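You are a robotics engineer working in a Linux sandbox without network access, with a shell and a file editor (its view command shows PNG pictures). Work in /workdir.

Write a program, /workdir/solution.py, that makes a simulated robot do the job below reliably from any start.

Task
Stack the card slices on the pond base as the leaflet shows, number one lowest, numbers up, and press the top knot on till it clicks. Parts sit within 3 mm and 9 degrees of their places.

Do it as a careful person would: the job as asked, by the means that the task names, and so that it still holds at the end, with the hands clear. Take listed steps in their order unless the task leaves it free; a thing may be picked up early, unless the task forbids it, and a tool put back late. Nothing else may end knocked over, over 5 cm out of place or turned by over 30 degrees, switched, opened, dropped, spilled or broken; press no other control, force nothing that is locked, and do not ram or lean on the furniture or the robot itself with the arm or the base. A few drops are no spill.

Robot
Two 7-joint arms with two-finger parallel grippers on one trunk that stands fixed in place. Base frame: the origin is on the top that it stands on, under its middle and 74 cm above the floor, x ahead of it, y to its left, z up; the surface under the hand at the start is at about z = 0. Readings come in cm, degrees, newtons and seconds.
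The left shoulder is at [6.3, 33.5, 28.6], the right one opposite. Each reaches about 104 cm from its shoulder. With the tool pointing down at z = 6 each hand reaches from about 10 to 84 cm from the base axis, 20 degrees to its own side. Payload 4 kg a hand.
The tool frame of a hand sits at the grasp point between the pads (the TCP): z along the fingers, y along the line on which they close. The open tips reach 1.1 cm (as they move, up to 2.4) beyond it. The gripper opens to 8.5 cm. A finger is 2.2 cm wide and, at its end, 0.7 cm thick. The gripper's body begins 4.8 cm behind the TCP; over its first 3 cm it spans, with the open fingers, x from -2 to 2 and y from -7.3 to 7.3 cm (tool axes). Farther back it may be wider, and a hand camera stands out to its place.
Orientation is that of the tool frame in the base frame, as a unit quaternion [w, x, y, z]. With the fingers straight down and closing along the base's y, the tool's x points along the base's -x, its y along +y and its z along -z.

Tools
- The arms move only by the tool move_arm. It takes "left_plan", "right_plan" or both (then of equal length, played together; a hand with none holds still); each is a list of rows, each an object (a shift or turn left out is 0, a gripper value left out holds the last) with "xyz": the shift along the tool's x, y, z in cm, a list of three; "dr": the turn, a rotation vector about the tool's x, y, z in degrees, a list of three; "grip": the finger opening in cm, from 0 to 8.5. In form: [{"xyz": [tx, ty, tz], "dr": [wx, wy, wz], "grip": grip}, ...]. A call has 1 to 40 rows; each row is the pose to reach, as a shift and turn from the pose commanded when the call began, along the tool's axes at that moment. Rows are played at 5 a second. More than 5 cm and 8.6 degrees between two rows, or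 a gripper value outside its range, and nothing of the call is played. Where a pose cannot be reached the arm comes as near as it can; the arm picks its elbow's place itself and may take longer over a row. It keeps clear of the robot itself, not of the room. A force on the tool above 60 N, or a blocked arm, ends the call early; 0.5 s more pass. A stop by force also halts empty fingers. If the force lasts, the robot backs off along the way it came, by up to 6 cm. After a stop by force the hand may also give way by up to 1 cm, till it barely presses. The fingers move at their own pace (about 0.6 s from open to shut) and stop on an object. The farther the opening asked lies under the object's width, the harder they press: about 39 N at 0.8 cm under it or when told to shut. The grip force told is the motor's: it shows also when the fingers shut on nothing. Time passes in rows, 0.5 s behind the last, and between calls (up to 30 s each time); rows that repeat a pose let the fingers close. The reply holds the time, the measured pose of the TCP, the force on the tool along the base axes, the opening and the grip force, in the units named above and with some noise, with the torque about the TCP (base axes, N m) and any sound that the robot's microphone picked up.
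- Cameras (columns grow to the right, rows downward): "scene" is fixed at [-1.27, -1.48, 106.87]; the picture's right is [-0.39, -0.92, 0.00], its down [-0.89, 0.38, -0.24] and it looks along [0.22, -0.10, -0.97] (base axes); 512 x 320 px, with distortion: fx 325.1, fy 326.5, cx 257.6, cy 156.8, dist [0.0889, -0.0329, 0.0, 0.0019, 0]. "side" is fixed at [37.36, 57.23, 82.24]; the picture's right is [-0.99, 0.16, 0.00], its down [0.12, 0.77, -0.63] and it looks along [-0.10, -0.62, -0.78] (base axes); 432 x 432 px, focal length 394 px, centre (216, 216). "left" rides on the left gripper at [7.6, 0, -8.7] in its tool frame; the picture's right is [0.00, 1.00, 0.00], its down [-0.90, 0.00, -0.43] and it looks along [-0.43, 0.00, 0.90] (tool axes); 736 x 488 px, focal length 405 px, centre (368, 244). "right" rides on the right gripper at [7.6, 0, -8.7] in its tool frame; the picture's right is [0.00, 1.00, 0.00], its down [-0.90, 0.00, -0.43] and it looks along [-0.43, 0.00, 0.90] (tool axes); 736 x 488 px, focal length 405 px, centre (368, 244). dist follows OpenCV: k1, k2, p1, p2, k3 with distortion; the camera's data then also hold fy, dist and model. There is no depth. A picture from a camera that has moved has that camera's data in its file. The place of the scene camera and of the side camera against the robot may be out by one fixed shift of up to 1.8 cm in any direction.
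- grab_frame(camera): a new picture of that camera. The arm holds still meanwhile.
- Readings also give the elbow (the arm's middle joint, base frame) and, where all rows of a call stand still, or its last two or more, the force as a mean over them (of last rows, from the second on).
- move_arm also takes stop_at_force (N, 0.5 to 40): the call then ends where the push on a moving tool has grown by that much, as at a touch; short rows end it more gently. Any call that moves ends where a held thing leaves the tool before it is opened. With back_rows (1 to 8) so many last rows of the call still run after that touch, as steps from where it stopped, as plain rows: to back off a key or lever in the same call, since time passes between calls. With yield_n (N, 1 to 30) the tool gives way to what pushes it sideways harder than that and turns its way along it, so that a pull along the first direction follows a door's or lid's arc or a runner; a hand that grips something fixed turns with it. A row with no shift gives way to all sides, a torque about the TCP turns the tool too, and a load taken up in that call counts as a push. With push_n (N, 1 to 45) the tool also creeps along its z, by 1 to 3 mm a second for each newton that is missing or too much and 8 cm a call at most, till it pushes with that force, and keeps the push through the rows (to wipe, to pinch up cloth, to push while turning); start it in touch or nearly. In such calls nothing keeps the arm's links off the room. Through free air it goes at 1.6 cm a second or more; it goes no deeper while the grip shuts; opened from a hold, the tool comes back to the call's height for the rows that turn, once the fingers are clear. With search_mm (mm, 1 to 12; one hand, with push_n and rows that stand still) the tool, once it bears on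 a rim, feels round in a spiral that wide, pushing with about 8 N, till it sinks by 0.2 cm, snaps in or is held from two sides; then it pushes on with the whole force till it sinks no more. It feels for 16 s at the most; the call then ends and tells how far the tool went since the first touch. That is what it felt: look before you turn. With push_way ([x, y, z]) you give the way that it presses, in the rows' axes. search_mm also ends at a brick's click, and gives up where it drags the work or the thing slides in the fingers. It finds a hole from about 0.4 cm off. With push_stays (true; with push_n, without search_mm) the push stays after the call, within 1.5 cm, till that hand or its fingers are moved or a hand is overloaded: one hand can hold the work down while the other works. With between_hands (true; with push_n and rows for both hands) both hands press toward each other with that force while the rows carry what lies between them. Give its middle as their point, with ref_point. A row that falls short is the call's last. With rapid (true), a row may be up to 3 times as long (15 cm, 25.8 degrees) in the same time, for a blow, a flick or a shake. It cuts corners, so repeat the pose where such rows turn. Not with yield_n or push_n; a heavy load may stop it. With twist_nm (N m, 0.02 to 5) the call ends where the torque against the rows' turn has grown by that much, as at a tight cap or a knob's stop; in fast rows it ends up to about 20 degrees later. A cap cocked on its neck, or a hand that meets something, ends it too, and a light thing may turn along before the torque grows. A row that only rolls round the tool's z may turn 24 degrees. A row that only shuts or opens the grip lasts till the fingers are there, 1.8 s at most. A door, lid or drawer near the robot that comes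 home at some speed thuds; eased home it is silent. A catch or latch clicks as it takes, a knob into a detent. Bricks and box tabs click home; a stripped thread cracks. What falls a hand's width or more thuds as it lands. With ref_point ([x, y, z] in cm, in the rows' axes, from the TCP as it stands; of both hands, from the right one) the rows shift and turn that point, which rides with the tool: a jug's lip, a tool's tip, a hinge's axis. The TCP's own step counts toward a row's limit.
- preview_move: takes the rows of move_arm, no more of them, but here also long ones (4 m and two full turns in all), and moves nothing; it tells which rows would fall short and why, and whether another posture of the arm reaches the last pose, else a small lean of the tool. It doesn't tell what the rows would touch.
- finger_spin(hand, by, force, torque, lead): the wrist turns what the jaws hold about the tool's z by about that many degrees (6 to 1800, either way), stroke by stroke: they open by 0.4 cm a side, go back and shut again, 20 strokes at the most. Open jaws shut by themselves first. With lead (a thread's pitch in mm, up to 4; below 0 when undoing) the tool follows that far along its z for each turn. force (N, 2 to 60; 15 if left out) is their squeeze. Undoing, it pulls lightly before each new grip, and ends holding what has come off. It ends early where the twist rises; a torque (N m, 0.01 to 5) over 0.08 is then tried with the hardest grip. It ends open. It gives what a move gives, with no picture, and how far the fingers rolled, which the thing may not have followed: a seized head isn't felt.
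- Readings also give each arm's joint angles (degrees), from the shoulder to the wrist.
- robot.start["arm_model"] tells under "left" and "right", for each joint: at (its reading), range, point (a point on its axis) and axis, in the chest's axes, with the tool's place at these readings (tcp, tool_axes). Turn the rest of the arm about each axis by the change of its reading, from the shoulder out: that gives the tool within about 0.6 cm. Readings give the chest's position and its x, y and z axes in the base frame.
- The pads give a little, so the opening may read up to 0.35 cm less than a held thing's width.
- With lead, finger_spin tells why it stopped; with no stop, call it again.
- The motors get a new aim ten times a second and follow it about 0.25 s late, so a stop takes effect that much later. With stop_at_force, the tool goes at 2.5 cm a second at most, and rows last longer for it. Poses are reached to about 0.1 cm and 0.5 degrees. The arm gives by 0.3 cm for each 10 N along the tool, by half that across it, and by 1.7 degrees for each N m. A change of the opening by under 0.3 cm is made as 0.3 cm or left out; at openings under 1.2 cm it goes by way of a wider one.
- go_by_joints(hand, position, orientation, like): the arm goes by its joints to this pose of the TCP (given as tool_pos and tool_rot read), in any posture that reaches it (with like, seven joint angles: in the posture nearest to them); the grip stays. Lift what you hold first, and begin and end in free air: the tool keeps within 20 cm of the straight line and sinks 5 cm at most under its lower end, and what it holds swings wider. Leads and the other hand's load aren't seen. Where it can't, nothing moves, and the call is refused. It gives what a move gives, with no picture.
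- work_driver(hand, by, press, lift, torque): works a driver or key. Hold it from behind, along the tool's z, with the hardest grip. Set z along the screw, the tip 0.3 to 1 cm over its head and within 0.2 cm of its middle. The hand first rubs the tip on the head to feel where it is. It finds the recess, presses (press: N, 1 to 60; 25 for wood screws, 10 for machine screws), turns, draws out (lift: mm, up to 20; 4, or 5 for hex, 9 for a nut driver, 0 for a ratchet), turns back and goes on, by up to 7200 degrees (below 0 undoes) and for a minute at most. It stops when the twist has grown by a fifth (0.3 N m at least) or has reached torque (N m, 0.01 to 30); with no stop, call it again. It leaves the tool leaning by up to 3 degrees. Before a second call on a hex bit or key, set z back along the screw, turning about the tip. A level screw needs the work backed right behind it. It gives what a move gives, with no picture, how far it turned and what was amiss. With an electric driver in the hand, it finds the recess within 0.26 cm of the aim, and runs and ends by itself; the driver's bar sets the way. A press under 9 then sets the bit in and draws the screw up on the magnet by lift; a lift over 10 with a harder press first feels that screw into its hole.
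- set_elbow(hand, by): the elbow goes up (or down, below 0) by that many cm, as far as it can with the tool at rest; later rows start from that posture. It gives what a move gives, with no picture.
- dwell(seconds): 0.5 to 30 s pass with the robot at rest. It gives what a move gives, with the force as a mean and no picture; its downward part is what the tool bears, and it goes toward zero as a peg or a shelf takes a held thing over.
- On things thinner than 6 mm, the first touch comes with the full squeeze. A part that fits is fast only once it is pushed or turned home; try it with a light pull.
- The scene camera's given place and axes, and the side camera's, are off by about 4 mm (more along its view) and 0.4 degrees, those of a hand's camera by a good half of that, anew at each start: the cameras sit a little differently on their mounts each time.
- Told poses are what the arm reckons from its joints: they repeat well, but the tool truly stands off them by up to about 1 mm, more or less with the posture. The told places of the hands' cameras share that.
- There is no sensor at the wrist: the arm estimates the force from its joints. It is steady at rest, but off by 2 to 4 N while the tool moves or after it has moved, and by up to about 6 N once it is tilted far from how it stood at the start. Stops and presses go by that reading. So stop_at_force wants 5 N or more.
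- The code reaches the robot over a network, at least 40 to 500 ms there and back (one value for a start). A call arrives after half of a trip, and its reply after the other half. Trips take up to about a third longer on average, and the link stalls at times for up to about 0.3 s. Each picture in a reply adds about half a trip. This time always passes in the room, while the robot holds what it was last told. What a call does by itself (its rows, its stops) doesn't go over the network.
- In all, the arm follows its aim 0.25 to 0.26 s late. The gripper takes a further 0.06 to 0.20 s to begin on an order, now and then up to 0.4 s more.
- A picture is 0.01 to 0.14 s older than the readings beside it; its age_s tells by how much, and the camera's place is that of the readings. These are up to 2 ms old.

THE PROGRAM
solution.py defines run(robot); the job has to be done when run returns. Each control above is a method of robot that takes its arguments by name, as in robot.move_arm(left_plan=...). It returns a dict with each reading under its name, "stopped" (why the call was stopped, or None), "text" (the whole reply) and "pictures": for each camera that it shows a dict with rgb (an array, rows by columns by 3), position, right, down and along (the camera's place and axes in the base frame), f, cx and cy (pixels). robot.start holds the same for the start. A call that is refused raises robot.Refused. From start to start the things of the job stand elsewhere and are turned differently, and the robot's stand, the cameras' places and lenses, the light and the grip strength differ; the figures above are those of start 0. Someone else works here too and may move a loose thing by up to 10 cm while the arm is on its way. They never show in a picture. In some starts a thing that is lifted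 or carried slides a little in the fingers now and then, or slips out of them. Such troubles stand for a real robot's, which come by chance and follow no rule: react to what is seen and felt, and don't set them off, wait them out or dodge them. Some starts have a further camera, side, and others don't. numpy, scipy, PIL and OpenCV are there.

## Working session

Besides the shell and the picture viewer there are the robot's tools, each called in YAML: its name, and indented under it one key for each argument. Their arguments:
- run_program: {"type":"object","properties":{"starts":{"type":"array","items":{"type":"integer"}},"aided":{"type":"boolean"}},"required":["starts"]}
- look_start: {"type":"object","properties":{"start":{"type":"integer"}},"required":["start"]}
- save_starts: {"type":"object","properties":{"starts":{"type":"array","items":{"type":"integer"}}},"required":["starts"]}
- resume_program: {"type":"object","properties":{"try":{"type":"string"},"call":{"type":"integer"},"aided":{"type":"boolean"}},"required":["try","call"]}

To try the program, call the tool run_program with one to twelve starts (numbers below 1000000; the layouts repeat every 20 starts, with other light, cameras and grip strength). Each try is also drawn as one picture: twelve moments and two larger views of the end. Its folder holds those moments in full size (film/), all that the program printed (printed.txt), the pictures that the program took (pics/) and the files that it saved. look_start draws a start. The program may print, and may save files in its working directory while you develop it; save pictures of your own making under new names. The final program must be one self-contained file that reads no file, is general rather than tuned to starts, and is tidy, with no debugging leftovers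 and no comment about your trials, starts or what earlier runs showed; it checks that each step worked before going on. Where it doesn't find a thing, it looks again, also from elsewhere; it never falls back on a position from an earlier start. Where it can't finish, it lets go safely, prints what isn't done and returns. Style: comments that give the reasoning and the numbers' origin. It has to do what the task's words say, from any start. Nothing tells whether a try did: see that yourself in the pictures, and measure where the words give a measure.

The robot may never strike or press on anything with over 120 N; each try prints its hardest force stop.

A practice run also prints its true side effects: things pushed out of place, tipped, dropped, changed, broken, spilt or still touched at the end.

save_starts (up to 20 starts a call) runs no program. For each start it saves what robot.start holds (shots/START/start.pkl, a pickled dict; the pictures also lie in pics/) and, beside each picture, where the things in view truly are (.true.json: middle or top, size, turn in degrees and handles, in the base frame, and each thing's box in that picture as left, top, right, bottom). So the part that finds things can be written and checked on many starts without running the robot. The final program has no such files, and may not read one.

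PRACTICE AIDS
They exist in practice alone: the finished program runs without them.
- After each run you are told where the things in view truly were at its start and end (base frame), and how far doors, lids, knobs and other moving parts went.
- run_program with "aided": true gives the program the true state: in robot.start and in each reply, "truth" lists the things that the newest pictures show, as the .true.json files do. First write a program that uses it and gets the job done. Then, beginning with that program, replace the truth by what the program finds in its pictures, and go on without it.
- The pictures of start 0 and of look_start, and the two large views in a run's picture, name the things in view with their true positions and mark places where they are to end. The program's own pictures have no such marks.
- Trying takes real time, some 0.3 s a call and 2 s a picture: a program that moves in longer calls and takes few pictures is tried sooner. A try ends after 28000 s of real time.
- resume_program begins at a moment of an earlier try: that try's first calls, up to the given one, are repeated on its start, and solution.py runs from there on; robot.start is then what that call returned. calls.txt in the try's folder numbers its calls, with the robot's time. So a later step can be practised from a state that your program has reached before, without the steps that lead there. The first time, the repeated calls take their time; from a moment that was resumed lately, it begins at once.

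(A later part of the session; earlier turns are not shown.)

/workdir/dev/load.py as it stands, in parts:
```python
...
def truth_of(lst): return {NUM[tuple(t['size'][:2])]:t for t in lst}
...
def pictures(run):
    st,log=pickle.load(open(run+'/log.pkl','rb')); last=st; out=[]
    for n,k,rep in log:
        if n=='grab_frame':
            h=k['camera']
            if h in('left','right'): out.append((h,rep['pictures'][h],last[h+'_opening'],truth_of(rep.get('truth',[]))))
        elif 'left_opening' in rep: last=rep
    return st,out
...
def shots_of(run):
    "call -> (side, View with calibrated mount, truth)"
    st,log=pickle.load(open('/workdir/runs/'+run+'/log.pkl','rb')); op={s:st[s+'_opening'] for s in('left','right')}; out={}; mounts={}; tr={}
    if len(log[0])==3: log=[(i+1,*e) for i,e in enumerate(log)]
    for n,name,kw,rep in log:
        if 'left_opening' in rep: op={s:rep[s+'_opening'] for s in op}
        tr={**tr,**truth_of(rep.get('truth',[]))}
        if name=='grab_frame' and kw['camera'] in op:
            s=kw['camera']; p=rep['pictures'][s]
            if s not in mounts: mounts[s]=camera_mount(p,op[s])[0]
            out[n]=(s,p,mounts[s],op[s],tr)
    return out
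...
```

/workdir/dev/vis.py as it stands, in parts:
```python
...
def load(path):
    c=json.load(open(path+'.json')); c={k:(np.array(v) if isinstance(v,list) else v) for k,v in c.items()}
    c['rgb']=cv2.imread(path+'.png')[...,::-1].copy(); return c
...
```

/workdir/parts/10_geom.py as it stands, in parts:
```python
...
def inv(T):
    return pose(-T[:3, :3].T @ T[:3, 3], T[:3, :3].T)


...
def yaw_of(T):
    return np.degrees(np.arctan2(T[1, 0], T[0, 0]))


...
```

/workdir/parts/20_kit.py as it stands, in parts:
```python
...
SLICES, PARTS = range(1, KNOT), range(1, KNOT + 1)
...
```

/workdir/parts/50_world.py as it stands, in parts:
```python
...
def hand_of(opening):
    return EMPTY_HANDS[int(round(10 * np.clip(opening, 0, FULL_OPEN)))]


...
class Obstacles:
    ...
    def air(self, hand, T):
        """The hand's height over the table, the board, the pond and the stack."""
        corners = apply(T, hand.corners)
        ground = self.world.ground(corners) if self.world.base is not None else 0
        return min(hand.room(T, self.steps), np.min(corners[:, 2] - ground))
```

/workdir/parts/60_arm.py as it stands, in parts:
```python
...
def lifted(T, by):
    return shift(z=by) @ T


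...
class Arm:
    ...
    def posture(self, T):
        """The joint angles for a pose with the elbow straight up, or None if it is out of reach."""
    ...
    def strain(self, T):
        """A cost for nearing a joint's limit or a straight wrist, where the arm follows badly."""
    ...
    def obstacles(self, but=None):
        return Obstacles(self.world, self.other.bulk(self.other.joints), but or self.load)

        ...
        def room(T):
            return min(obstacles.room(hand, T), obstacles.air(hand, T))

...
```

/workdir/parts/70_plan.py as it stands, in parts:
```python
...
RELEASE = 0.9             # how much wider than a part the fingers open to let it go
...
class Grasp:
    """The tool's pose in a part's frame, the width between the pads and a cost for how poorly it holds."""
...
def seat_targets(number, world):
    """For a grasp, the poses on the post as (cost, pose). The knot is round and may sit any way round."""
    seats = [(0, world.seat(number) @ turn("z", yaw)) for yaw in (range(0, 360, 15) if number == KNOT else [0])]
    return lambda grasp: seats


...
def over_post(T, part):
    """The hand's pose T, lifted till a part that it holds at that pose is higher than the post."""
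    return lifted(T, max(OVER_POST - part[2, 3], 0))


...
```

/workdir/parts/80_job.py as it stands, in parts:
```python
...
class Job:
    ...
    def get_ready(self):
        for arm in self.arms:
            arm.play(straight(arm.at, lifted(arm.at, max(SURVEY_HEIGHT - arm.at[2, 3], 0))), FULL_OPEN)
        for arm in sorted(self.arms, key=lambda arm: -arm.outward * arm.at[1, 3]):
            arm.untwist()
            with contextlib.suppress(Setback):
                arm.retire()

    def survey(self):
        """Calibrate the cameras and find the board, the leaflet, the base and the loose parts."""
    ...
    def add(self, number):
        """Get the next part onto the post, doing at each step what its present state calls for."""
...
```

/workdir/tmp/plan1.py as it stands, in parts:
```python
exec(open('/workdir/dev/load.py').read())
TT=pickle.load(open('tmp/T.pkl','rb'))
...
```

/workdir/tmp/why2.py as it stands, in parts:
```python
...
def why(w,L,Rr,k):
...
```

```bash
cd /workdir; cat tmp/p.sh tmp/why2.py; grep -v '^  part' runs/008_start4/log.txt | cut -c1-170 | head -60; grep -h 'PLAN\|trying\|drag\|replan\|backing' runs/008_start{4,15,17,18}/log.txt | cut -c1-120
```

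```text
export OMP_NUM_THREADS=1; python3 tmp/plan1.py 0 > tmp/o0 & python3 tmp/plan1.py 1 > tmp/o1; wait; sort -n tmp/o0 tmp/o1 | python3 -c "
import sys,re
for l in sys.stdin:
    it=re.split(r' (?=\d+:)',l.strip()); print(it[0],' | '.join(x for x in it[1:] if re.search('NO|RELAY',x)))"
exec(open('/workdir/tmp/plan1.py').read().split('for i in range(int')[0])
import collections
def setup(i,k):
    r=R(); r.start=pickle.load(open('shots/%d/start.pkl'%i,'rb')); w=true_world(TT[i])
    L,Rr=Arm(r,'left',w),Arm(r,'right',w); L.other=Rr; Rr.other=L
    for A in (L,Rr): A.at=A.park; A.joints=A.posture(A.park)
    w.parts={n:tilt_pose(n,TT[i][n],w) for n in range(k,14) if n in TT[i]}; w.stack=k-1
    return w,L,Rr
def why(w,L,Rr,k):
    T=w.parts[k]; print('part',k,T[:3,3],'yaw %.0f tilt %.0f'%(yaw_of(T),tilt_of(T)),'up',T[2,:3],'base',w.base[:3,3],'leaf',w.leaflet[:2,3],'board',w.board[:2,3])
    for arm in (L,Rr):
        ob=arm.obstacles(k)
        for g in slice_grasps(k,T):
            if not g.exact: continue
            pk=T@g.tool; hands=(hand_of(g.width+.7),hand_of(g.width)); Ps=[pk,backed(pk,5),backed(pk,13),lifted(pk,13)]
            pl=w.seat(k)@g.tool
            st=[arm.strain(P) for P in Ps]
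            if max(st)<np.inf: print(arm.side[0],'c%.1f'%g.cost,'z',pk[:3,2].round(2),'x',pk[:3,0].round(1),'strain %.1f'%max(st),'air %.2f'%min(ob.air(h,pk) for h in hands),'room',np.round([ob.room(hands[0],P) for P in Ps],1),'seat %.1f'%best_target(arm,ob,g,[(0,w.seat(k))])[0])
if __name__=='__main__' and len(sys.argv)>2:
    w,L,Rr=setup(int(sys.argv[1]),int(sys.argv[2])); why(w,L,Rr,int(sys.argv[2]))
base [32.82 -3.47  3.29] -89.9 leaflet [57.18 -6.26] board [37.34 -6.18]
[15 t=29] PLAN 1 right  at [27.38 12.53  0.99] cost 0.6 lean 10/10
  [21] base q 0.93 [1. 1.] moved [ 0.02  0.01 -0.07] yaw -89.9 err [-0.06 -0.26  0.13]
  [23] refit merit 1.00 [27.35 12.05  1.1 ] tilt 0.6 err [-0.04 -0.25  0.19] yaw 0.1 tilt 0.6/0.0
  [25] refit merit 1.00 [27.34 12.04  1.05] tilt 0.6 err [-0.04 -0.26  0.15] yaw 0.1 tilt 0.6/0.0
  [27] refit merit 0.99 [27.37 12.08  1.09] tilt 0.3 err [-0.02 -0.22  0.19] yaw 0.1 tilt 0.3/0.0
  grip 1 width 4.00 opening 3.97 22.2 [-2.5  0.6 -1.3]
  [30] held q 0.98 seen [0.87] shift [-0.01  0.    0.01] turn [-0.04 -0.05 -0.06] open 3.97 err [-0.04 -0.26  0.19] yaw 0.2 tilt 0.0/0.0
  [32] held q 0.96 seen [0.87] shift [-0.01 -0.    0.02] turn [ 0.01 -0.13 -0.02] open 3.97 err [-0.02 -0.23  0.15] yaw 0.2 tilt 0.5/0.0
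  [33] above off [ 0.06  0.01 -0.02] 0.30 force [-2.  -0.3  1.6] q [ 36.  14.  -3. 114. -10.  46.  58.]
  thread left 0.13 [-1.  -0.8  2. ] off [0.09 0.08 0.04]
  [37] on post [-0.07  0.04  0.08] 0.9 true [32.9, -5.5, 3.6]
[38 t=61] PLAN 2 right  at [ 46.96 -20.44   0.8 ] cost 3.4 lean 10/10
  [44] base q 0.97 [0.94 0.94] moved [0.01 0.02 0.06] yaw -89.8 err [-0.04 -0.24  0.19]
  [46] refit merit 1.00 [ 46.85 -20.31   1.06] tilt 0.4 err [-0.05 -0.21  0.15] yaw 0.1 tilt 0.4/0.0
  [48] refit merit 1.00 [ 46.85 -20.31   1.06] tilt 0.1 err [-0.05 -0.21  0.16] yaw 0.1 tilt 0.1/0.0
  [50] refit merit 0.99 [ 46.86 -20.31   1.08] tilt 0.2 err [-0.03 -0.21  0.18] yaw 0.1 tilt 0.2/0.0
  grip 2 width 5.20 opening 5.15 21.5 [ 0.6 -3.1  2.7]
  [53] held q 0.98 seen [0.9] shift [ 0.01 -0.05 -0.01] turn [-0.21  0.06 -0.02] open 5.15 err [-0.06 -0.22  0.15] yaw 0.2 tilt 0.0/0.0
  [55] held q 0.96 seen [0.9] shift [-0.01 -0.    0.01] turn [ 0.36 -0.07  0.07] open 5.15 err [-0.06 -0.19  0.16] yaw 0.0 tilt 0.3/0.0
  [56] above off [ 0.04 -0.02 -0.02] 0.36 force [-0.5 -2.  -0.5] q [ 41.  13.   2. 115. -12.  46.  59.]
  thread left 0.01 [-1.3  0.   2.2] off [-0.01  0.01  0.  ]
  [60] on post [-0.01 -0.01  0.01] 0.3 true [32.9, -5.6, 4.6]
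[62 t=94] PLAN 3 left  at [ 27.27 -20.16   1.01] cost 3.4 lean 9/10
  [68] base q 0.96 [0.83 0.83] moved [ 0.03  0.42 -0.14] yaw -90.2 err [-0.01  0.19  0.05]
  [70] refit merit 1.00 [ 27.38 -19.7    0.91] tilt 0.3 err [-0.02  0.2  -0.01] yaw 0.0 tilt 0.3/0.0
  [72] refit merit 0.98 [ 27.37 -19.69   0.88] tilt 0.5 err [-0.03  0.21 -0.04] yaw -0.0 tilt 0.5/0.0
  [74] refit merit 0.99 [ 27.36 -19.7    0.92] tilt 0.3 err [-0.04  0.19  0.01] yaw -0.0 tilt 0.3/0.0
  grip 3 width 5.80 opening 5.80 21.6 [ 0.6 -0.6  2. ]
  [77] held q 0.97 seen [0.91] shift [0.02 0.03 0.01] turn [0.06 0.13 0.12] open 5.80 err [-0.07  0.14  0.01] yaw -0.0 tilt 0.6/0.0
  lay down [28.06 20.07  1.01] tilt 1 lean 10
[84 t=123] PLAN 3 left  at [27.99 20.08  0.95] cost 1.2 lean 20/20
  [86] refit merit 1.00 [28.02 20.08  0.98] tilt 0.3 err [-0.08  0.23  0.08] yaw -0.1 tilt 0.3/0.0
  [88] refit merit 0.96 [28.   20.08  0.94] tilt 0.5 err [-0.1   0.23  0.03] yaw -0.0 tilt 0.5/0.0
  [90] refit merit 0.99 [28.02 20.05  0.95] tilt 0.3 err [-0.08  0.19  0.04] yaw 0.1 tilt 0.3/0.0
  grip 3 width 5.80 opening 5.80 21.8 [-0.3  0.   1.8]
  [93] held q 0.96 seen [0.9] shift [-0.01 -0.   -0.  ] turn [-0.02  0.02  0.  ] open 5.80 err [-0.14  0.18  0.07] yaw 0.0 tilt 0.0/0.0
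  [95] held q 0.96 seen [0.9] shift [ 0.  0. -0.] turn [-0.13  0.04  0.04] open 5.80 err [-0.07  0.19 -0.01] yaw 0.0 tilt 0.8/0.0
  [96] above off [ 0.02  0.03 -0.07] 0.29 force [ 0.7  0.9 -0.1] q [ 54.  41. -14.  72.  17.  86.  20.]
  thread left 0.04 [-0.2 -0.5  0. ] off [ 0.03  0.02 -0.01]
  [100] on post [ 0.02  0.03 -0.03] 0.4 true [32.9, -5.8, 5.6]
[102 t=151] PLAN 4 right  at [46.83 10.21  1.02] cost 0.6 lean 10/10
  [109] base q 0.91 [0.75 0.76] moved [-0.03 -0.32  0.13] yaw -89.7 err [-0.04 -0.13  0.18]
  [112] refit merit 0.99 [46.83 10.15  1.1 ] tilt 0.6 err [-0.03 -0.26  0.19] yaw -0.2 tilt 0.6/0.0
  [114] refit merit 0.98 [46.82 10.17  1.11] tilt 0.5 err [-0.03 -0.24  0.2 ] yaw -0.3 tilt 0.5/0.0
  [116] refit merit 0.99 [46.85 10.19  1.1 ] tilt 0.2 err [-0.   -0.22  0.19] yaw -0.3 tilt 0.2/0.0
  grip 4 width 5.60 opening 5.61 21.7 [-2.2 -2.6  5.1]
  [119] held q 0.99 seen [0.91] shift [ 0.01 -0.03 -0.03] turn [0.03 0.03 0.12] open 5.61 err [-0.01 -0.18  0.21] yaw -0.3 tilt 0.0/0.0
  [122] held q 0.95 seen [0.91] shift [-0.01  0.    0.01] turn [-0.08 -0.06 -0.  ] open 5.61 err [-0.07 -0.17  0.19] yaw 0.5 tilt 0.5/0.0
  [123] above off [-0.03 -0.07 -0.05] 0.29 force [-1.7 -0.7 -0.1] q [  66.   15.   33.  116.  -22.   48. -109.]
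  thread left 0.07 [-1.7 -2.7  2.3] off [0.05 0.04 0.03]
  [127] on post [-0.01  0.07  0.03] 1.4 true [33.0, -6.2, 6.6]
[128 t=193] PLAN 5 right  at [ 37.36 -18.72   0.92] cost 0.6 lean 10/10
  [134] base q 0.91 [0.76 0.76] moved [0.04 0.01 0.01] yaw -89.4 err [-0.   -0.12  0.19]
  [136] refit merit 1.00 [ 37.36 -19.01   1.13] tilt 0.2 err [-0.04 -0.11  0.23] yaw 0.1 tilt 0.2/0.0
  [138] refit merit 0.98 [ 37.33 -19.     1.12] tilt 0.4 err [-0.06 -0.1   0.22] yaw 0.1 tilt 0.4/0.0
  [140] refit merit 0.98 [ 37.34 -19.     1.12] tilt 0.1 err [-0.05 -0.1   0.22] yaw 0.1 tilt 0.1/0.0
  grip 5 width 4.80 opening 4.80 21.9 [-2.3 -0.7  2.4]
  [143] held q 0.93 seen [0.92] shift [ 0.    0.07 -0.02] turn [ 0.04  0.03 -0.04] open 4.80 err [ 0.03 -0.18  0.22] yaw 0.2 tilt 0.2/0.0
  [145] held q 0.88 seen [0.92] shift [-0.01  0.    0.01] turn [-0.09 -0.07 -0.  ] open 4.80 err [-0.07 -0.15  0.21] yaw 0.6 tilt 0.1/0.0
[15 t=29] PLAN 1 right  at [27.38 12.53  0.99] cost 0.6 lean 10/10
[38 t=61] PLAN 2 right  at [ 46.96 -20.44   0.8 ] cost 3.4 lean 10/10
[62 t=94] PLAN 3 left  at [ 27.27 -20.16   1.01] cost 3.4 lean 9/10
[84 t=123] PLAN 3 left  at [27.99 20.08  0.95] cost 1.2 lean 20/20
[102 t=151] PLAN 4 right  at [46.83 10.21  1.02] cost 0.6 lean 10/10
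[128 t=193] PLAN 5 right  at [ 37.36 -18.72   0.92] cost 0.6 lean 10/10
[152 t=226] PLAN 6 left  at [37.32 13.77  1.09] cost 0.6 lean 10/10
[176 t=259] PLAN 7 right  at [ 45.77 -38.07   0.6 ] cost 3.4 lean 10/10
[200 t=299] PLAN 8 left  at [20.22 33.46 -0.05] cost 1.8 lean 31/30
[223 t=329] PLAN 9 left  at [51.72 24.44  1.02] cost 0.0 lean 1/0
[247 t=363] PLAN 10 right  at [ 28.54 -36.22   1.13] cost 0.6 lean 10/10
[273 t=406] PLAN 11 left  at [42.92 27.6   0.83] cost 0.0 lean 19/0
[295 t=435] PLAN 11 left  at [39.44 13.8   0.94] cost 0.0 lean 0/0
[313 t=460] PLAN 12 right  at [ 48.04 -43.66   0.15] cost 0.0 lean 1/0
[337 t=500] PLAN 13 left RELAY at [54.2  10.79  0.63] cost 7.3 lean 15/0
[354 t=528] PLAN 13 left  at [40.24 12.96  1.79] cost 1.8 lean 12/100
[377 t=565] PLAN 13 left  at [38.82 12.86  1.85] cost 2.1 lean 1/90
[14 t=24] PLAN 1 right  at [22.43 27.29  0.85] cost 3.4 lean 10/10
[38 t=60] PLAN 2 right  at [41.87 -5.3   1.02] cost 3.4 lean 10/10
[62 t=97] PLAN 3 left  at [22.25 -5.11  0.97] cost 1.2 lean 20/20
[85 t=126] PLAN 4 left  at [43.37 20.64  0.97] cost 0.6 lean 10/10
[108 t=154] PLAN 5 left  at [32.38 -3.77  0.95] cost 0.6 lean 10/10
[132 t=189] PLAN 6 right RELAY at [47.73 -9.3   1.14] cost 11.1 lean 9/5
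  replan 0.7792244310830158 0.05198625167024448 0.36915903525905985
[135 t=193] PLAN 6 right RELAY at [47.73 -9.34  1.12] cost 13.9 lean 9/5
[151 t=220] PLAN 6 right  at [ 34.61 -12.48   1.1 ] cost 0.6 lean 10/10
[162 t=235] PLAN 6 right  at [ 32.79 -11.38   1.05] cost 0.6 lean 10/10
[165 t=237] PLAN 6 right  at [26.8  -7.79  1.08] cost 0.6 lean 10/10
[182 t=263] PLAN 7 right RELAY at [ 41.36 -28.35  -0.36] cost 5.6 lean 0/0
[198 t=290] PLAN 7 right  at [ 34.27 -11.18   0.67] cost 2.8 lean 2/0
[222 t=325] PLAN 8 left  at [22.42 37.09  0.83] cost 1.8 lean 30/30
[245 t=353] PLAN 9 left  at [45.07 47.89 -0.08] cost 0.0 lean 1/0
[268 t=384] PLAN 10 left  at [ 17.25 -22.89   1.09] cost 0.6 lean 10/10
[278 t=402] PLAN 10 left  at [ 17.43 -22.67   0.99] cost 0.6 lean 11/10
[295 t=425] PLAN 11 left  at [40.54 32.47  0.94] cost 0.0 lean 0/0
[319 t=457] PLAN 12 right  at [ 45.42 -19.77   1.1 ] cost 0.0 lean 0/0
[343 t=491] PLAN 13 left  at [45.72  8.5   1.86] cost 2.1 lean 1/90
[14 t=26] PLAN 1 right  at [17.36 27.38  0.78] cost 4.6 lean 31/30
[37 t=64] PLAN 2 right  at [36.97 -5.02  0.99] cost 0.6 lean 10/10
[61 t=104] PLAN 3 left  at [17.34 -4.81  0.94] cost 3.4 lean 9/10
[85 t=136] PLAN 4 left  at [36.29 21.5   0.64] cost 3.4 lean 9/10
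[108 t=173] PLAN 5 left  at [27.46 -3.93  0.92] cost 0.6 lean 10/10
[131 t=203] PLAN 6 left  at [27.38 29.15  1.11] cost 1.2 lean 20/20
[155 t=241] PLAN 7 right  at [ 41.29 -19.96   0.67] cost 3.4 lean 10/10
[179 t=282] PLAN 8 left  at [14.98 46.46 -0.02] cost 1.8 lean 32/30
[202 t=314] PLAN 9 left  at [41.51 33.76  0.93] cost 0.0 lean 0/0
[225 t=347] PLAN 10 left  at [ 19.5  -22.69   1.04] cost 0.0 lean 0/0
[249 t=382] PLAN 11 left  at [33.75 48.   -0.08] cost 0.6 lean 10/10
[275 t=431] PLAN 12 right  at [ 28.88 -18.49   1.07] cost 0.6 lean 10/10
[299 t=472] PLAN 13 left RELAY at [46.91 -3.54  1.67] cost 9.6 lean 30/15
  replan 0.8717888416457613 0.06932384524620824 0.6751082526971646
[305 t=482] PLAN 13 left RELAY at [46.82 -3.67  1.52] cost 12.1 lean 30/15
[322 t=524] PLAN 13 right  at [30.35 29.69  1.87] cost 3.6 lean 21/70
[15 t=29] PLAN 1 right  at [22.31 17.28  0.79] cost 3.4 lean 10/10
[38 t=63] PLAN 2 right  at [ 42.11 -15.33   0.92] cost 0.6 lean 10/10
[62 t=100] PLAN 3 left  at [ 22.47 -15.08   0.97] cost 0.0 lean 1/0
[86 t=132] PLAN 4 left  at [39.37 13.45  0.99] cost 0.6 lean 10/10
[110 t=165] PLAN 5 left  at [ 32.34 -13.93   0.79] cost 3.4 lean 10/10
[133 t=193] PLAN 6 left  at [32.29 19.01  0.88] cost 0.6 lean 10/10
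[157 t=226] PLAN 7 right  at [ 47.65 -40.31  -0.3 ] cost 3.4 lean 8/10
slice 7: it caught on the post; trying again
[192 t=272] PLAN 8 left  at [22.41 26.81  1.09] cost 1.2 lean 20/20
[215 t=300] PLAN 9 left  at [49.19 32.55  0.56] cost 0.0 lean 14/0
[239 t=339] PLAN 10 right  at [ 27.29 -31.71   0.89] cost 1.2 lean 20/20
[263 t=374] PLAN 11 left  at [32.27 27.    0.89] cost 0.6 lean 10/10
[287 t=406] PLAN 12 right  at [ 32.05 -39.94   0.2 ] cost 0.6 lean 10/10
[316 t=456] PLAN 13 left RELAY at [ 48.47 -23.89   0.93] cost 4.1 lean 30/30
[320 t=468] PLAN 13 right RELAY at [ 48.02 -23.64   0.84] cost 6.1 lean 15/15
[336 t=491] PLAN 13 right  at [33.31 19.31  1.9 ] cost 1.8 lean 13/100
  backing off 0.054441559439029265
[354 t=527] PLAN 13 left  at [34.61 26.86  1.92] cost 1.8 lean 13/100
[363 t=541] PLAN 13 left  at [34.29 26.99  1.86] cost 2.1 lean 0/90
```

```bash
cd /workdir; for s in 4 18 17; do echo == $s; sed -n '/PLAN 13/,$p' runs/008_start$s/log.txt | cut -c1-150 | grep -v 'stopped in row'; done; sed -n '/PLAN 7/,/PLAN 8/p' runs/008_start18/log.txt | cut -c1-150
```

```text
== 4
[337 t=500] PLAN 13 left RELAY at [54.2  10.79  0.63] cost 7.3 lean 15/0
  [339] refit merit 0.99 [54.22 10.86  0.61] tilt 87.9 err [-0.23  0.11 -0.25] yaw -84.1 tilt 87.9/88.0
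  [341] refit merit 0.97 [54.23 10.85  0.61] tilt 88.2 err [-0.23  0.09 -0.25] yaw -113.3 tilt 88.2/88.0
  [343] refit merit 0.95 [54.22 10.84  0.63] tilt 87.6 err [-0.24  0.09 -0.23] yaw -91.3 tilt 87.6/88.0
  grip 13 width 2.45 opening 2.39 21.9 [-0.1 -0.9  1. ]
  [346] held q 0.87 seen [0.71] shift [ 0.07  0.13 -0.37] turn [ 3.91 -4.04  1.67] open 2.39 err [-0.09  0.1  -0.09] yaw 140.0 tilt 92.8/95.0
  lay down [40.14 13.05  1.95] tilt 94 lean 0
[354 t=528] PLAN 13 left  at [40.24 12.96  1.79] cost 1.8 lean 12/100
  [361] base q 0.73 [0.35 0.37] moved [ 0.04  0.25 -0.17] yaw -89.8 err [ 0.01  0.19 -0.02]
  [363] refit merit 1.00 [40.08 12.95  1.9 ] tilt 89.6 err [-0.08  0.15  0.1 ] yaw -25.8 tilt 89.6/90.0
  [365] refit merit 0.80 [40.12 12.98  1.83] tilt 90.1 err [-0.04  0.18  0.03] yaw 18.8 tilt 90.1/90.0
  [367] refit merit 0.96 [40.16 12.93  1.88] tilt 91.2 err [-0.    0.13  0.06] yaw 62.9 tilt 91.2/90.0
  grip 13 width 1.76 opening 1.80 22.1 [0.7 0.2 2.1]
  [370] held q 0.99 seen [0.51] shift [-0.07  0.02 -0.07] turn [0.09 0.98 0.73] open 1.80 err [-0.11  0.14  0.02] yaw 73.6 tilt 92.2/90.0
  lay down [38.8  12.87  1.92] tilt 92 lean 10
[377 t=565] PLAN 13 left  at [38.82 12.86  1.85] cost 2.1 lean 1/90
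  [383] base q 0.86 [1.   0.41] moved [0.04 0.   0.04] yaw -89.9 err [0.05 0.2  0.02]
  [385] refit merit 0.98 [38.85 12.87  1.82] tilt 89.7 err [0.01 0.21 0.03] yaw -173.3 tilt 89.7/90.0
  [387] refit merit 0.96 [38.86 12.86  1.82] tilt 90.5 err [0.02 0.21 0.01] yaw 163.7 tilt 90.5/90.0
  [389] refit merit 0.95 [38.81 12.85  1.83] tilt 90.7 err [-0.02  0.2   0.02] yaw 154.7 tilt 90.7/90.0
  grip 13 width 1.76 opening 1.77 22.0 [ 0.3 -0.8  3.1]
  [392] held q 0.99 seen [0.49] shift [-0.03 -0.03 -0.12] turn [-0.01  0.82 -0.71] open 1.77 err [0.02 0.2  0.  ] yaw 134.7 tilt 91.5/90.0
  [403] base q 0.86 [0.66 0.39] moved [-0.06 -0.08 -0.02] yaw -90.5 err [-0.01  0.12 -0.  ]
  [405] held q 0.81 seen [0.48] shift [-0.03 -0.    0.03] turn [ 0.06  0.4  -0.32] open 1.77 err [0.04 0.09 0.02] yaw -130.7 tilt 0.3/1.0
  [406] above off [-0.   -0.02  0.03] 0.17 force [-0.1 -1.1  0.3] q [  7.  62.  -5. 107. -71.  91. -10.]
  knot left 0.21 [ 0.05 -0.01  0.2 ] [ 1.1 -0.4  6.1]
    [408 move_arm] heard: snap
  push 12 {} [ 0.04 -0.03 -0.03] [ 1.4  0.5 10.9] snap
  [411] on post [-0.01  0.07  0.07] 2.0 true [32.9, -3.2, 16.4]
Done: all twelve slices are stacked and the top knot has clicked.
TRUE 1:3.6/-90/0 2:4.6/-90/0 3:5.6/-90/0 4:6.6/-90/0 5:7.6/-90/0 6:8.6/-90/0 7:9.6/-90/0 8:10.6/-90/0 9:11.5/-90/0 10:12.5/-90/0 11:13.5/-90/0 12:14.5
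END calls 413 t 619.2 cpu 68.550974864
== 18
[316 t=456] PLAN 13 left RELAY at [ 48.47 -23.89   0.93] cost 4.1 lean 30/30
  [318] refit merit 0.22 [ 48.43 -23.83   0.86] tilt 92.1 err [ 0.11 -0.24 -0.08] yaw -81.0 tilt 92.1/88.0
[320 t=468] PLAN 13 right RELAY at [ 48.02 -23.64   0.84] cost 6.1 lean 15/15
  [322] refit merit 0.85 [ 48.26 -23.81   0.87] tilt 87.0 err [-0.07 -0.16  0.03] yaw 111.4 tilt 87.0/88.0
  [324] refit merit 0.84 [ 48.29 -23.82   0.91] tilt 85.2 err [-0.04 -0.17  0.1 ] yaw 100.9 tilt 85.2/88.0
  [326] refit merit 0.86 [ 48.3  -23.8    0.91] tilt 85.6 err [-0.03 -0.15  0.1 ] yaw 108.1 tilt 85.6/88.0
  grip 13 width 2.05 opening 1.77 39.2 [-1.2  1.3 -0.3]
  [329] held q 0.88 seen [0.55] shift [0.17 0.03 0.12] turn [-0.82 -0.27 12.15] open 1.77 err [-0.06 -0.1  -0.05] yaw 146.4 tilt 85.6/88.0
  lay down [33.43 19.39  1.88] tilt 91 lean 15
[336 t=491] PLAN 13 right  at [33.31 19.31  1.9 ] cost 1.8 lean 13/100
  [342] base q 0.76 [0.35 0.34] moved [ 0.    0.03 -0.02] yaw -89.9 err [ 0.23 -0.05  0.14]
  [345] refit merit 0.97 [33.4  19.34  2.  ] tilt 88.5 err [ 0.14 -0.13  0.23] yaw 98.2 tilt 88.5/88.0
  [347] refit merit 0.90 [33.4  19.32  1.96] tilt 89.5 err [ 0.14 -0.15  0.17] yaw 19.2 tilt 89.5/88.0
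  [349] refit merit 0.00 [33.39 19.32  1.96] tilt 89.5 err [-0.07 -7.15  0.17] yaw 156.4 tilt 89.5/88.0
  backing off 0.054441559439029265
[354 t=527] PLAN 13 left  at [34.61 26.86  1.92] cost 1.8 lean 13/100
  [360] base q 0.88 [0.33 0.36] moved [-0.17  0.08 -0.12] yaw -89.9 err [0.06 0.02 0.01]
  [362] refit merit 0.30 [34.64 26.97  1.92] tilt 88.7 err [ 0.13 -0.02  0.14] yaw 40.7 tilt 88.7/88.0
[363 t=541] PLAN 13 left  at [34.29 26.99  1.86] cost 2.1 lean 0/90
  [365] refit merit 0.98 [34.27 26.98  1.83] tilt 88.1 err [-0.13 -0.02  0.06] yaw 55.9 tilt 88.1/88.0
  [367] refit merit 0.94 [34.29 26.96  1.75] tilt 88.3 err [-0.11 -0.04 -0.01] yaw 34.0 tilt 88.3/88.0
  [369] refit merit 0.95 [34.29 26.95  1.78] tilt 88.5 err [-0.1  -0.05  0.01] yaw 40.3 tilt 88.5/88.0
  grip 13 width 1.76 opening 1.77 39.7 [-0.5 -0.2  1.1]
  [372] held q 1.00 seen [0.49] shift [-0.02 -0.02  0.  ] turn [0.02 0.58 0.43] open 1.77 err [-0.05 -0.06 -0.1 ] yaw 27.0 tilt 89.1/89.0
  [374] held q 0.84 seen [0.49] shift [-0.05  0.01  0.07] turn [-0.01  0.98 -1.53] open 1.77 err [ 0.01 -0.04  0.17] yaw 25.2 tilt 1.8/1.0
  [375] above off [ 0.07 -0.05  0.01] 0.09 force [ 2.   0.4 -0.8] q [  3.  63.   6. 132. -76.  94.  17.]
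  knot left 0.25 [-0.05 -0.04  0.24] [ 2.8 -0.6  5.2]
    [377 move_arm] heard: snap
  push 12 {} [-0.09 -0.03  0.16] [ 1.2 -0.1 11.1] snap
  [380] on post [-0.1  -0.02  0.07] 0.8 true [27.9, 1.8, 16.4]
Done: all twelve slices are stacked and the top knot has clicked.
TRUE 1:3.6/-90/0 2:4.6/-90/0 3:5.6/-90/0 4:6.6/-90/0 5:7.6/-90/0 6:8.6/-90/0 7:9.6/-90/0 8:10.6/-90/0 9:11.5/-88/0 10:12.5/-90/0 11:13.5/-90/0 12:14.5
END calls 382 t 573.5 cpu 74.095495137
== 17
[299 t=472] PLAN 13 left RELAY at [46.91 -3.54  1.67] cost 9.6 lean 30/15
  [302] refit merit 0.86 [46.83 -3.67  1.57] tilt 128.4 err [-0.02 -0.04 -0.01] yaw 15.7 tilt 128.4/126.0
  [304] refit merit 0.87 [46.82 -3.67  1.52] tilt 129.0 err [-0.03 -0.03 -0.07] yaw 16.0 tilt 129.0/126.0
  replan 0.8717888416457613 0.06932384524620824 0.6751082526971646
[305 t=482] PLAN 13 left RELAY at [46.82 -3.67  1.52] cost 12.1 lean 30/15
  [307] refit merit 0.85 [46.85 -3.69  1.5 ] tilt 129.5 err [ 0.01 -0.05 -0.1 ] yaw 16.7 tilt 129.5/126.0
  [309] refit merit 0.87 [46.83 -3.7   1.52] tilt 129.8 err [-0.01 -0.05 -0.08] yaw 15.6 tilt 129.8/126.0
  [311] refit merit 0.64 [46.8  -3.72  1.52] tilt 129.9 err [-0.05 -0.06 -0.08] yaw 15.7 tilt 129.9/126.0
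  grip 13 width 2.24 opening 2.24 23.1 [-0.7 -1.4  1.2]
  [314] held q 0.94 seen [0.75] shift [ 0.14  0.17 -0.23] turn [-0.76 -4.06 -2.36] open 2.24 err [ 0.01 -0.07 -0.03] yaw 22.9 tilt 125.6/123.0
  lay down [30.36 29.55  1.92] tilt 92 lean 10
[322 t=524] PLAN 13 right  at [30.35 29.69  1.87] cost 3.6 lean 21/70
  [328] base q 0.83 [0.73 0.66] moved [ 0.11  0.02 -0.11] yaw -89.9 err [0.12 0.21 0.05]
  [330] refit merit 0.99 [30.38 29.89  2.03] tilt 89.6 err [-0.04  0.18  0.23] yaw 167.6 tilt 89.6/90.0
  [332] refit merit 0.99 [30.32 29.85  2.1 ] tilt 88.8 err [-0.09  0.14  0.32] yaw 152.6 tilt 88.8/90.0
  [334] refit merit 0.87 [30.32 29.85  2.05] tilt 88.3 err [-0.1   0.14  0.28] yaw 120.3 tilt 88.3/90.0
  grip 13 width 1.76 opening 1.73 22.4 [ 0.2 -1.3 -0.2]
  [337] held q 0.98 seen [0.58] shift [-0.02 -0.    0.07] turn [ 0.02 -1.25  0.43] open 1.73 err [-0.04  0.11  0.27] yaw 158.2 tilt 89.6/90.0
  [339] held q 1.00 seen [0.59] shift [-0.06  0.    0.09] turn [-0.05 -0.55  0.43] open 1.73 err [0.03 0.2  0.05] yaw 9.9 tilt 0.5/1.0
  [340] above off [ 0.05 -0.05 -0.01] 0.23 force [ 1.  -1.7  0.4] q [ 18.  67. -42.  71. -24.  87. 123.]
  knot left 0.23 [-0.03 -0.03  0.22] [ 0.9 -2.1  4.4]
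    [342 move_arm] heard: snap
  push 12 {} [-0.04 -0.06  0.08] [ 1.6 -3.8 11.6] snap
  [345] on post [ 0.07 -0.03  0.16] 0.7 true [22.9, 11.8, 16.4]
Done: all twelve slices are stacked and the top knot has clicked.
TRUE 1:3.6/-90/0 2:4.6/-90/0 3:5.6/-90/0 4:6.6/-90/0 5:7.6/-90/0 6:8.6/-90/0 7:9.6/-90/0 8:10.6/-90/0 9:11.5/-93/0 10:12.5/-89/0 11:13.5/-90/0 12:14.5
END calls 347 t 565.4 cpu 80.668173853
[157 t=226] PLAN 7 right  at [ 47.65 -40.31  -0.3 ] cost 3.4 lean 8/10
  [163] base q 0.90 [1. 1.] moved [ 0.24 -0.12  0.16] yaw -89.6 err [ 0.17 -0.14  0.2 ]
  [165] refit merit 0.99 [ 47.48 -40.15  -0.25] tilt 1.2 err [ 0.08 -0.34 -0.25] yaw 0.0 tilt 1.2/0.0
  [167] refit merit 0.97 [ 47.46 -40.01   0.04] tilt 0.1 err [ 0.06 -0.21  0.04] yaw 0.3 tilt 0.1/0.0
  [169] refit merit 0.97 [ 47.47 -40.     0.11] tilt 0.4 err [ 0.07 -0.2   0.11] yaw 0.3 tilt 0.4/0.0
  grip 7 width 3.00 opening 2.94 39.6 [-2.2  1.  -0.2]
  [172] held q 0.78 seen [0.83] shift [ 0.01  0.07 -0.03] turn [0.09 0.41 1.1 ] open 2.94 err [ 0.07 -0.24  0.06] yaw 0.1 tilt 0.5/0.0
  [174] held q 0.84 seen [0.85] shift [-0.02  0.    0.32] turn [ 0.51 -0.37  1.89] open 2.91 err [ 0.05 -0.15  0.13] yaw -0.3 tilt 0.8/0.0
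  [175] above off [-0.05  0.01 -0.04] 0.12 force [-1.1  0.6 -2.3] q [ 52.  27.  -4.  93.  -2.  69. -22.]
    [176 move_arm] stopped in row 6 (right hand): the force on the tool changed by as much as was asked; the commanded pose now lies on the row's line
  thread left 5.74 [-1.4  0.8 -0.6] off [-0.04  0.03  5.74]
slice 7: it caught on the post; trying again
  [183] base q 0.91 [1. 1.] moved [-0.   -0.   -0.02] yaw -89.6 err [ 0.17 -0.14  0.18]
  [185] held q 0.86 seen [0.85] shift [ 0.    0.   -0.01] turn [0.09 0.12 0.21] open 2.91 err [ 0.1  -0.13  0.05] yaw 0.1 tilt 0.0/0.0
  [186] above off [-0.01  0.01 -0.07] 0.34 force [-0.9  2.7 -0.1] q [ 52.  27.  -5.  93.  -1.  69. -22.]
  thread left 0.05 [-3.5  0.7  1.3] off [-0.02  0.01  0.05]
  [190] on post [ 0.01  0.01 -0.04] 0.7 true [28.0, 1.8, 9.6]
[192 t=272] PLAN 8 left  at [22.41 26.81  1.09] cost 1.2 lean 20/20
```

```bash
cd /workdir; cat > dev/replay.py <<'E'
exec(open('/workdir/dev/load.py').read())
class Stop(BaseException): pass
class Fake:
    class Refused(Exception): pass
    def __init__(s,run,upto):
        s.start,s.log=pickle.load(open('/workdir/runs/'+run+'/log.pkl','rb')); s.i=0; s.upto=upto; s.truth=truth_of(s.start.get('truth',[]))
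    def __getattr__(s,n):
        def g(**k):
            if s.i>=len(s.log): raise Stop
            c,name,kw,rep=s.log[s.i]
            if c>s.upto: raise Stop
            if name!=n: print('DIVERGED at',c,name,n); raise Stop
            s.i+=1; s.truth.update(truth_of(rep.get('truth',[]))); return rep
        return g
for _n in 'world plan part held base post thread'.split(): globals()['dbg_'+_n]=lambda *a:None
def replay(run,upto,survey_only=False):
    r=Fake(run,upto); job=Job(r)
    try:
        job.get_ready(); job.survey()
        if not survey_only:
            for n in PARTS: job.add(n)
    except Stop: pass
    return job,r
E
cat > tmp/r1.py <<'E'
exec(open('/workdir/dev/replay.py').read())
src=open('/workdir/tmp/why2.py').read(); exec(src[src.index('def why'):src.index("if __name__")])
job,r=replay(sys.argv[1],100,True)
k=int(sys.argv[2]); w=job.world
for a in job.arms: a.joints=a.posture(a.park)
why(w,*job.arms,k)
E
OMP_NUM_THREADS=1 python3 tmp/r1.py 008_start9 1 | cut -c1-150
python3 - <<'E'
import pickle
st,log=pickle.load(open('/workdir/runs/008_start9/log.pkl','rb'))
for n,name,kw,rep in log[14:36]:
    t=[t for t in rep.get('truth',[]) if t['size'][:2]==[7.4,4.0]]
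    print(n,name,rep.get('right_tool_pos'),rep.get('right_contact_force'),[(x['centre'],x['yaw'],x.get('tilt')) for x in t], rep['text'][:100] if name=='preview_move' else '')
E
```

```text
part 1 [17.234 32.396  0.893] yaw -90 tilt 1 up [ 0.006 -0.007  1.   ] base [22.79  16.949  3.138] leaf [47.129 14.312] board [27.303 14.133]
r c0.0 z [-0.01 -0.01 -1.  ] x [-0.  1. -0.] strain 0.0 air 0.16 room [-1.9 -3.  -4.8 -4.9] seat inf
r c2.8 z [-0.01 -0.01 -1.  ] x [-0.  1. -0.] strain 0.0 air 0.36 room [-2.  -3.  -4.8 -4.9] seat inf
r c0.6 z [-0.01  0.17 -0.99] x [-0.   1.   0.2] strain 0.0 air 0.17 room [ 0.2  0.4 -0.8 -1.1] seat 5.4
r c3.4 z [-0.01  0.17 -0.99] x [-0.   1.   0.2] strain 0.0 air 0.37 room [ 0.1  0.3 -0.8 -1.1] seat 2.8
r c1.2 z [-0.01  0.34 -0.94] x [-0.   0.9  0.3] strain 0.0 air 0.17 room [ 0.9  1.2  2.  -0.6] seat 8.6
r c4.0 z [-0.01  0.34 -0.94] x [-0.   0.9  0.3] strain 0.0 air 0.37 room [ 1.   1.1  2.  -0.6] seat 5.7
r c1.8 z [-0.01  0.49 -0.87] x [-0.   0.9  0.5] strain 1.0 air 0.17 room [1.1 1.3 2.  0.8] seat 3.8
r c4.6 z [-0.01  0.49 -0.87] x [-0.   0.9  0.5] strain 1.0 air 0.37 room [1.2 1.3 2.  0.7] seat 3.1
r c2.4 z [-0.01  0.64 -0.77] x [-0.   0.8  0.6] strain 2.6 air 0.17 room [0.8 0.8 0.  1.1] seat 3.5
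r c5.2 z [-0.01  0.64 -0.77] x [-0.   0.8  0.6] strain 2.6 air 0.37 room [0.8 0.8 0.  1.1] seat 3.5
r c3.0 z [-0.01  0.76 -0.65] x [0.  0.6 0.8] strain 3.9 air 0.17 room [0.2 0.  0.  1.8] seat 5.0
r c5.8 z [-0.01  0.76 -0.65] x [0.  0.6 0.8] strain 3.8 air 0.37 room [0.2 0.1 0.  1.8] seat 5.0
r c3.3 z [-0.01  0.82 -0.58] x [0.  0.6 0.8] strain 5.0 air 0.17 room [0.2 0.  0.  2. ] seat inf
r c6.1 z [-0.01  0.82 -0.58] x [0.  0.6 0.8] strain 5.0 air 0.37 room [0.2 0.  0.  2. ] seat inf
15 preview_move None None [([17.4, 30.0, 1.4], -90.0, 0)] every row is in reach
16 move_arm [19.01, 29.18, 9.21] [2.0, -2.1, 0.9] [([17.4, 30.0, 1.4], -90.0, 0)] 
17 move_arm [17.58, 29.94, 4.55] [2.3, -0.8, 0.9] [([17.4, 30.1, 1.4], -90.0, 0)] 
18 move_arm [21.14, 33.55, 4.54] [-0.8, -3.2, 4.3] [([19.8, 32.8, 1.4], -90.0, 0)] 
19 move_arm [25.02, 31.23, 16.38] [1.6, -0.1, 2.1] [([19.9, 32.8, 1.4], -90.0, 0)] 
20 move_arm [25.03, 31.23, 16.36] [1.7, 0.0, 2.1] [([19.9, 32.8, 1.4], -90.0, 0)] 
21 grab_frame None None [([19.9, 32.8, 1.4], -90.0, 0)] 
22 preview_move None None [([19.9, 32.8, 1.4], -90.0, 0)] every row is in reach
23 move_arm [21.6, 31.73, 9.09] [3.8, -0.8, 1.0] [([19.9, 32.8, 1.4], -90.0, 0)] 
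24 move_arm [20.31, 32.56, 4.54] [1.6, -2.3, 1.5] [([19.8, 32.9, 1.4], -90.0, 0)] 
25 move_arm [16.89, 29.23, 4.53] [2.9, 1.4, 4.1] [([17.6, 30.8, 1.4], -91.0, 0)] 
26 move_arm [20.59, 26.66, 16.28] [3.6, -1.5, -0.5] [([17.5, 30.7, 1.4], -91.0, 0)] 
27 move_arm [20.59, 26.71, 16.38] [3.1, -2.3, 0.6] [([17.5, 30.7, 1.4], -91.0, 0)] 
28 grab_frame None None [([17.5, 30.7, 1.4], -91.0, 0)] 
29 preview_move None None [([17.5, 30.7, 1.4], -91.0, 0)] every row is in reach
30 move_arm [19.43, 30.72, 9.38] [1.3, -1.5, 1.9] [([17.5, 30.7, 1.4], -91.0, 0)] 
31 move_arm [17.87, 30.74, 4.53] [1.9, -1.1, 1.5] [([17.5, 30.8, 1.4], -91.0, 0)] 
32 move_arm [16.06, 26.29, 4.28] [3.8, 1.3, 5.5] [([16.1, 27.6, 1.4], -90.0, 0)] 
33 move_arm [20.34, 26.1, 16.3] [1.1, -0.9, 0.8] [([20.3, 27.4, 13.4], -90.0, 0)] 
34 move_arm [20.41, 26.11, 16.26] [0.3, 0.2, -0.2] [([20.2, 42.2, 2.1], -133.0, 163)] 
35 grab_frame None None [([20.2, 42.2, 2.1], -133.0, 163)] 
36 preview_move None None [([20.2, 42.2, 2.1], -133.0, 163)] every row is in reach
```

```bash
cd /workdir; cat > tmp/r2.py <<'E'
exec(open('/workdir/dev/replay.py').read())
job,r=replay(sys.argv[1],int(sys.argv[2]))
arm=job.arm; w=job.world; k=arm.load
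print(k,arm.side,arm.held)
g=Grasp(inv(arm.held),arm.opening); ob=arm.obstacles(); hands=(hand_of(g.width+RELEASE),hand_of(g.width))
for c,T in seat_targets(k,w)(g):
    P=lifted(T@g.tool,.2); Q=over_post(T@g.tool,T)
    print(round(yaw_of(T)),'strain %.1f %.1f'%(arm.strain(P),arm.strain(Q)),'air %.2f'%min(ob.air(h,P) for h in hands),'room %.2f %.2f'%(ob.room(hands[0],P),ob.room(hands[0],Q)),None if arm.posture(P) is None else arm.posture(P).round())
E
export OMP_NUM_THREADS=1; python3 tmp/r2.py 008_start4 370 | tail -29 &  python3 tmp/r2.py 008_start4 77 | tail -5; wait
```

```text
3 left [[ 0.984 -0.002 -0.179 -2.116]
 [-0.    -1.     0.009 -0.004]
 [-0.179 -0.008 -0.984  2.904]
 [ 0.     0.     0.     1.   ]]
-90 strain 0.0 0.0 air 0.68 room 0.52 2.00 [58. 43.  0. 89.  6. 57. 28.]
  lay down [38.802 12.865  1.922] tilt 92 lean 10
13 left [[ 0.211 -0.007 -0.977  1.145]
 [ 0.008  1.    -0.006  0.001]
 [ 0.977 -0.007  0.211  1.576]
 [ 0.     0.     0.     1.   ]]
-90 strain 1.7 1.7 air 0.07 room 0.86 2.00 [  8.  77.   0. 129. -92. 105.  26.]
-75 strain inf inf air 0.07 room 0.76 2.00 None
-60 strain inf inf air 0.08 room 0.69 2.00 None
-45 strain inf inf air 0.07 room 0.68 2.00 None
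-30 strain inf inf air 0.05 room 0.70 2.00 None
-15 strain 1.5 1.6 air 0.04 room -6.02 -6.01 [ 98.  77.   0. 128.  91. 104. -26.]
0 strain 0.2 0.3 air 0.04 room -7.00 -7.00 [ 98.  73.   0. 114.  81. 101.  -8.]
15 strain 0.5 0.5 air 0.05 room -0.28 -0.28 [ 95.  73.   0.  99.  72. 105.   7.]
30 strain 1.2 1.3 air 0.05 room 0.69 2.00 [ 91.  76.   0.  84.  65. 112.  19.]
45 strain inf inf air 0.06 room 0.00 0.00 None
60 strain inf inf air 0.06 room 0.00 0.00 None
75 strain inf inf air 0.00 room 0.76 2.00 None
90 strain inf inf air 0.00 room 0.86 2.00 None
105 strain inf inf air 0.00 room 0.76 2.00 None
120 strain inf inf air 0.08 room 0.69 2.00 None
135 strain inf inf air 0.07 room 0.00 0.52 None
150 strain inf inf air 0.05 room 0.00 0.00 None
165 strain inf inf air 0.04 room 0.00 0.00 None
-180 strain inf inf air 0.04 room 0.00 0.00 None
-165 strain inf inf air 0.05 room 0.00 0.00 None
-150 strain inf inf air 0.05 room 0.00 0.00 None
-135 strain 1.1 1.2 air 0.06 room 0.68 2.00 [ 15.  75.   0.  85. -65. 111. -19.]
-120 strain 0.4 0.5 air 0.06 room 0.70 2.00 [ 11.  73.   0. 100. -72. 104.  -7.]
-105 strain 0.2 0.3 air 0.07 room 0.76 2.00 [  8.  73.   0. 115. -81. 101.   8.]
```

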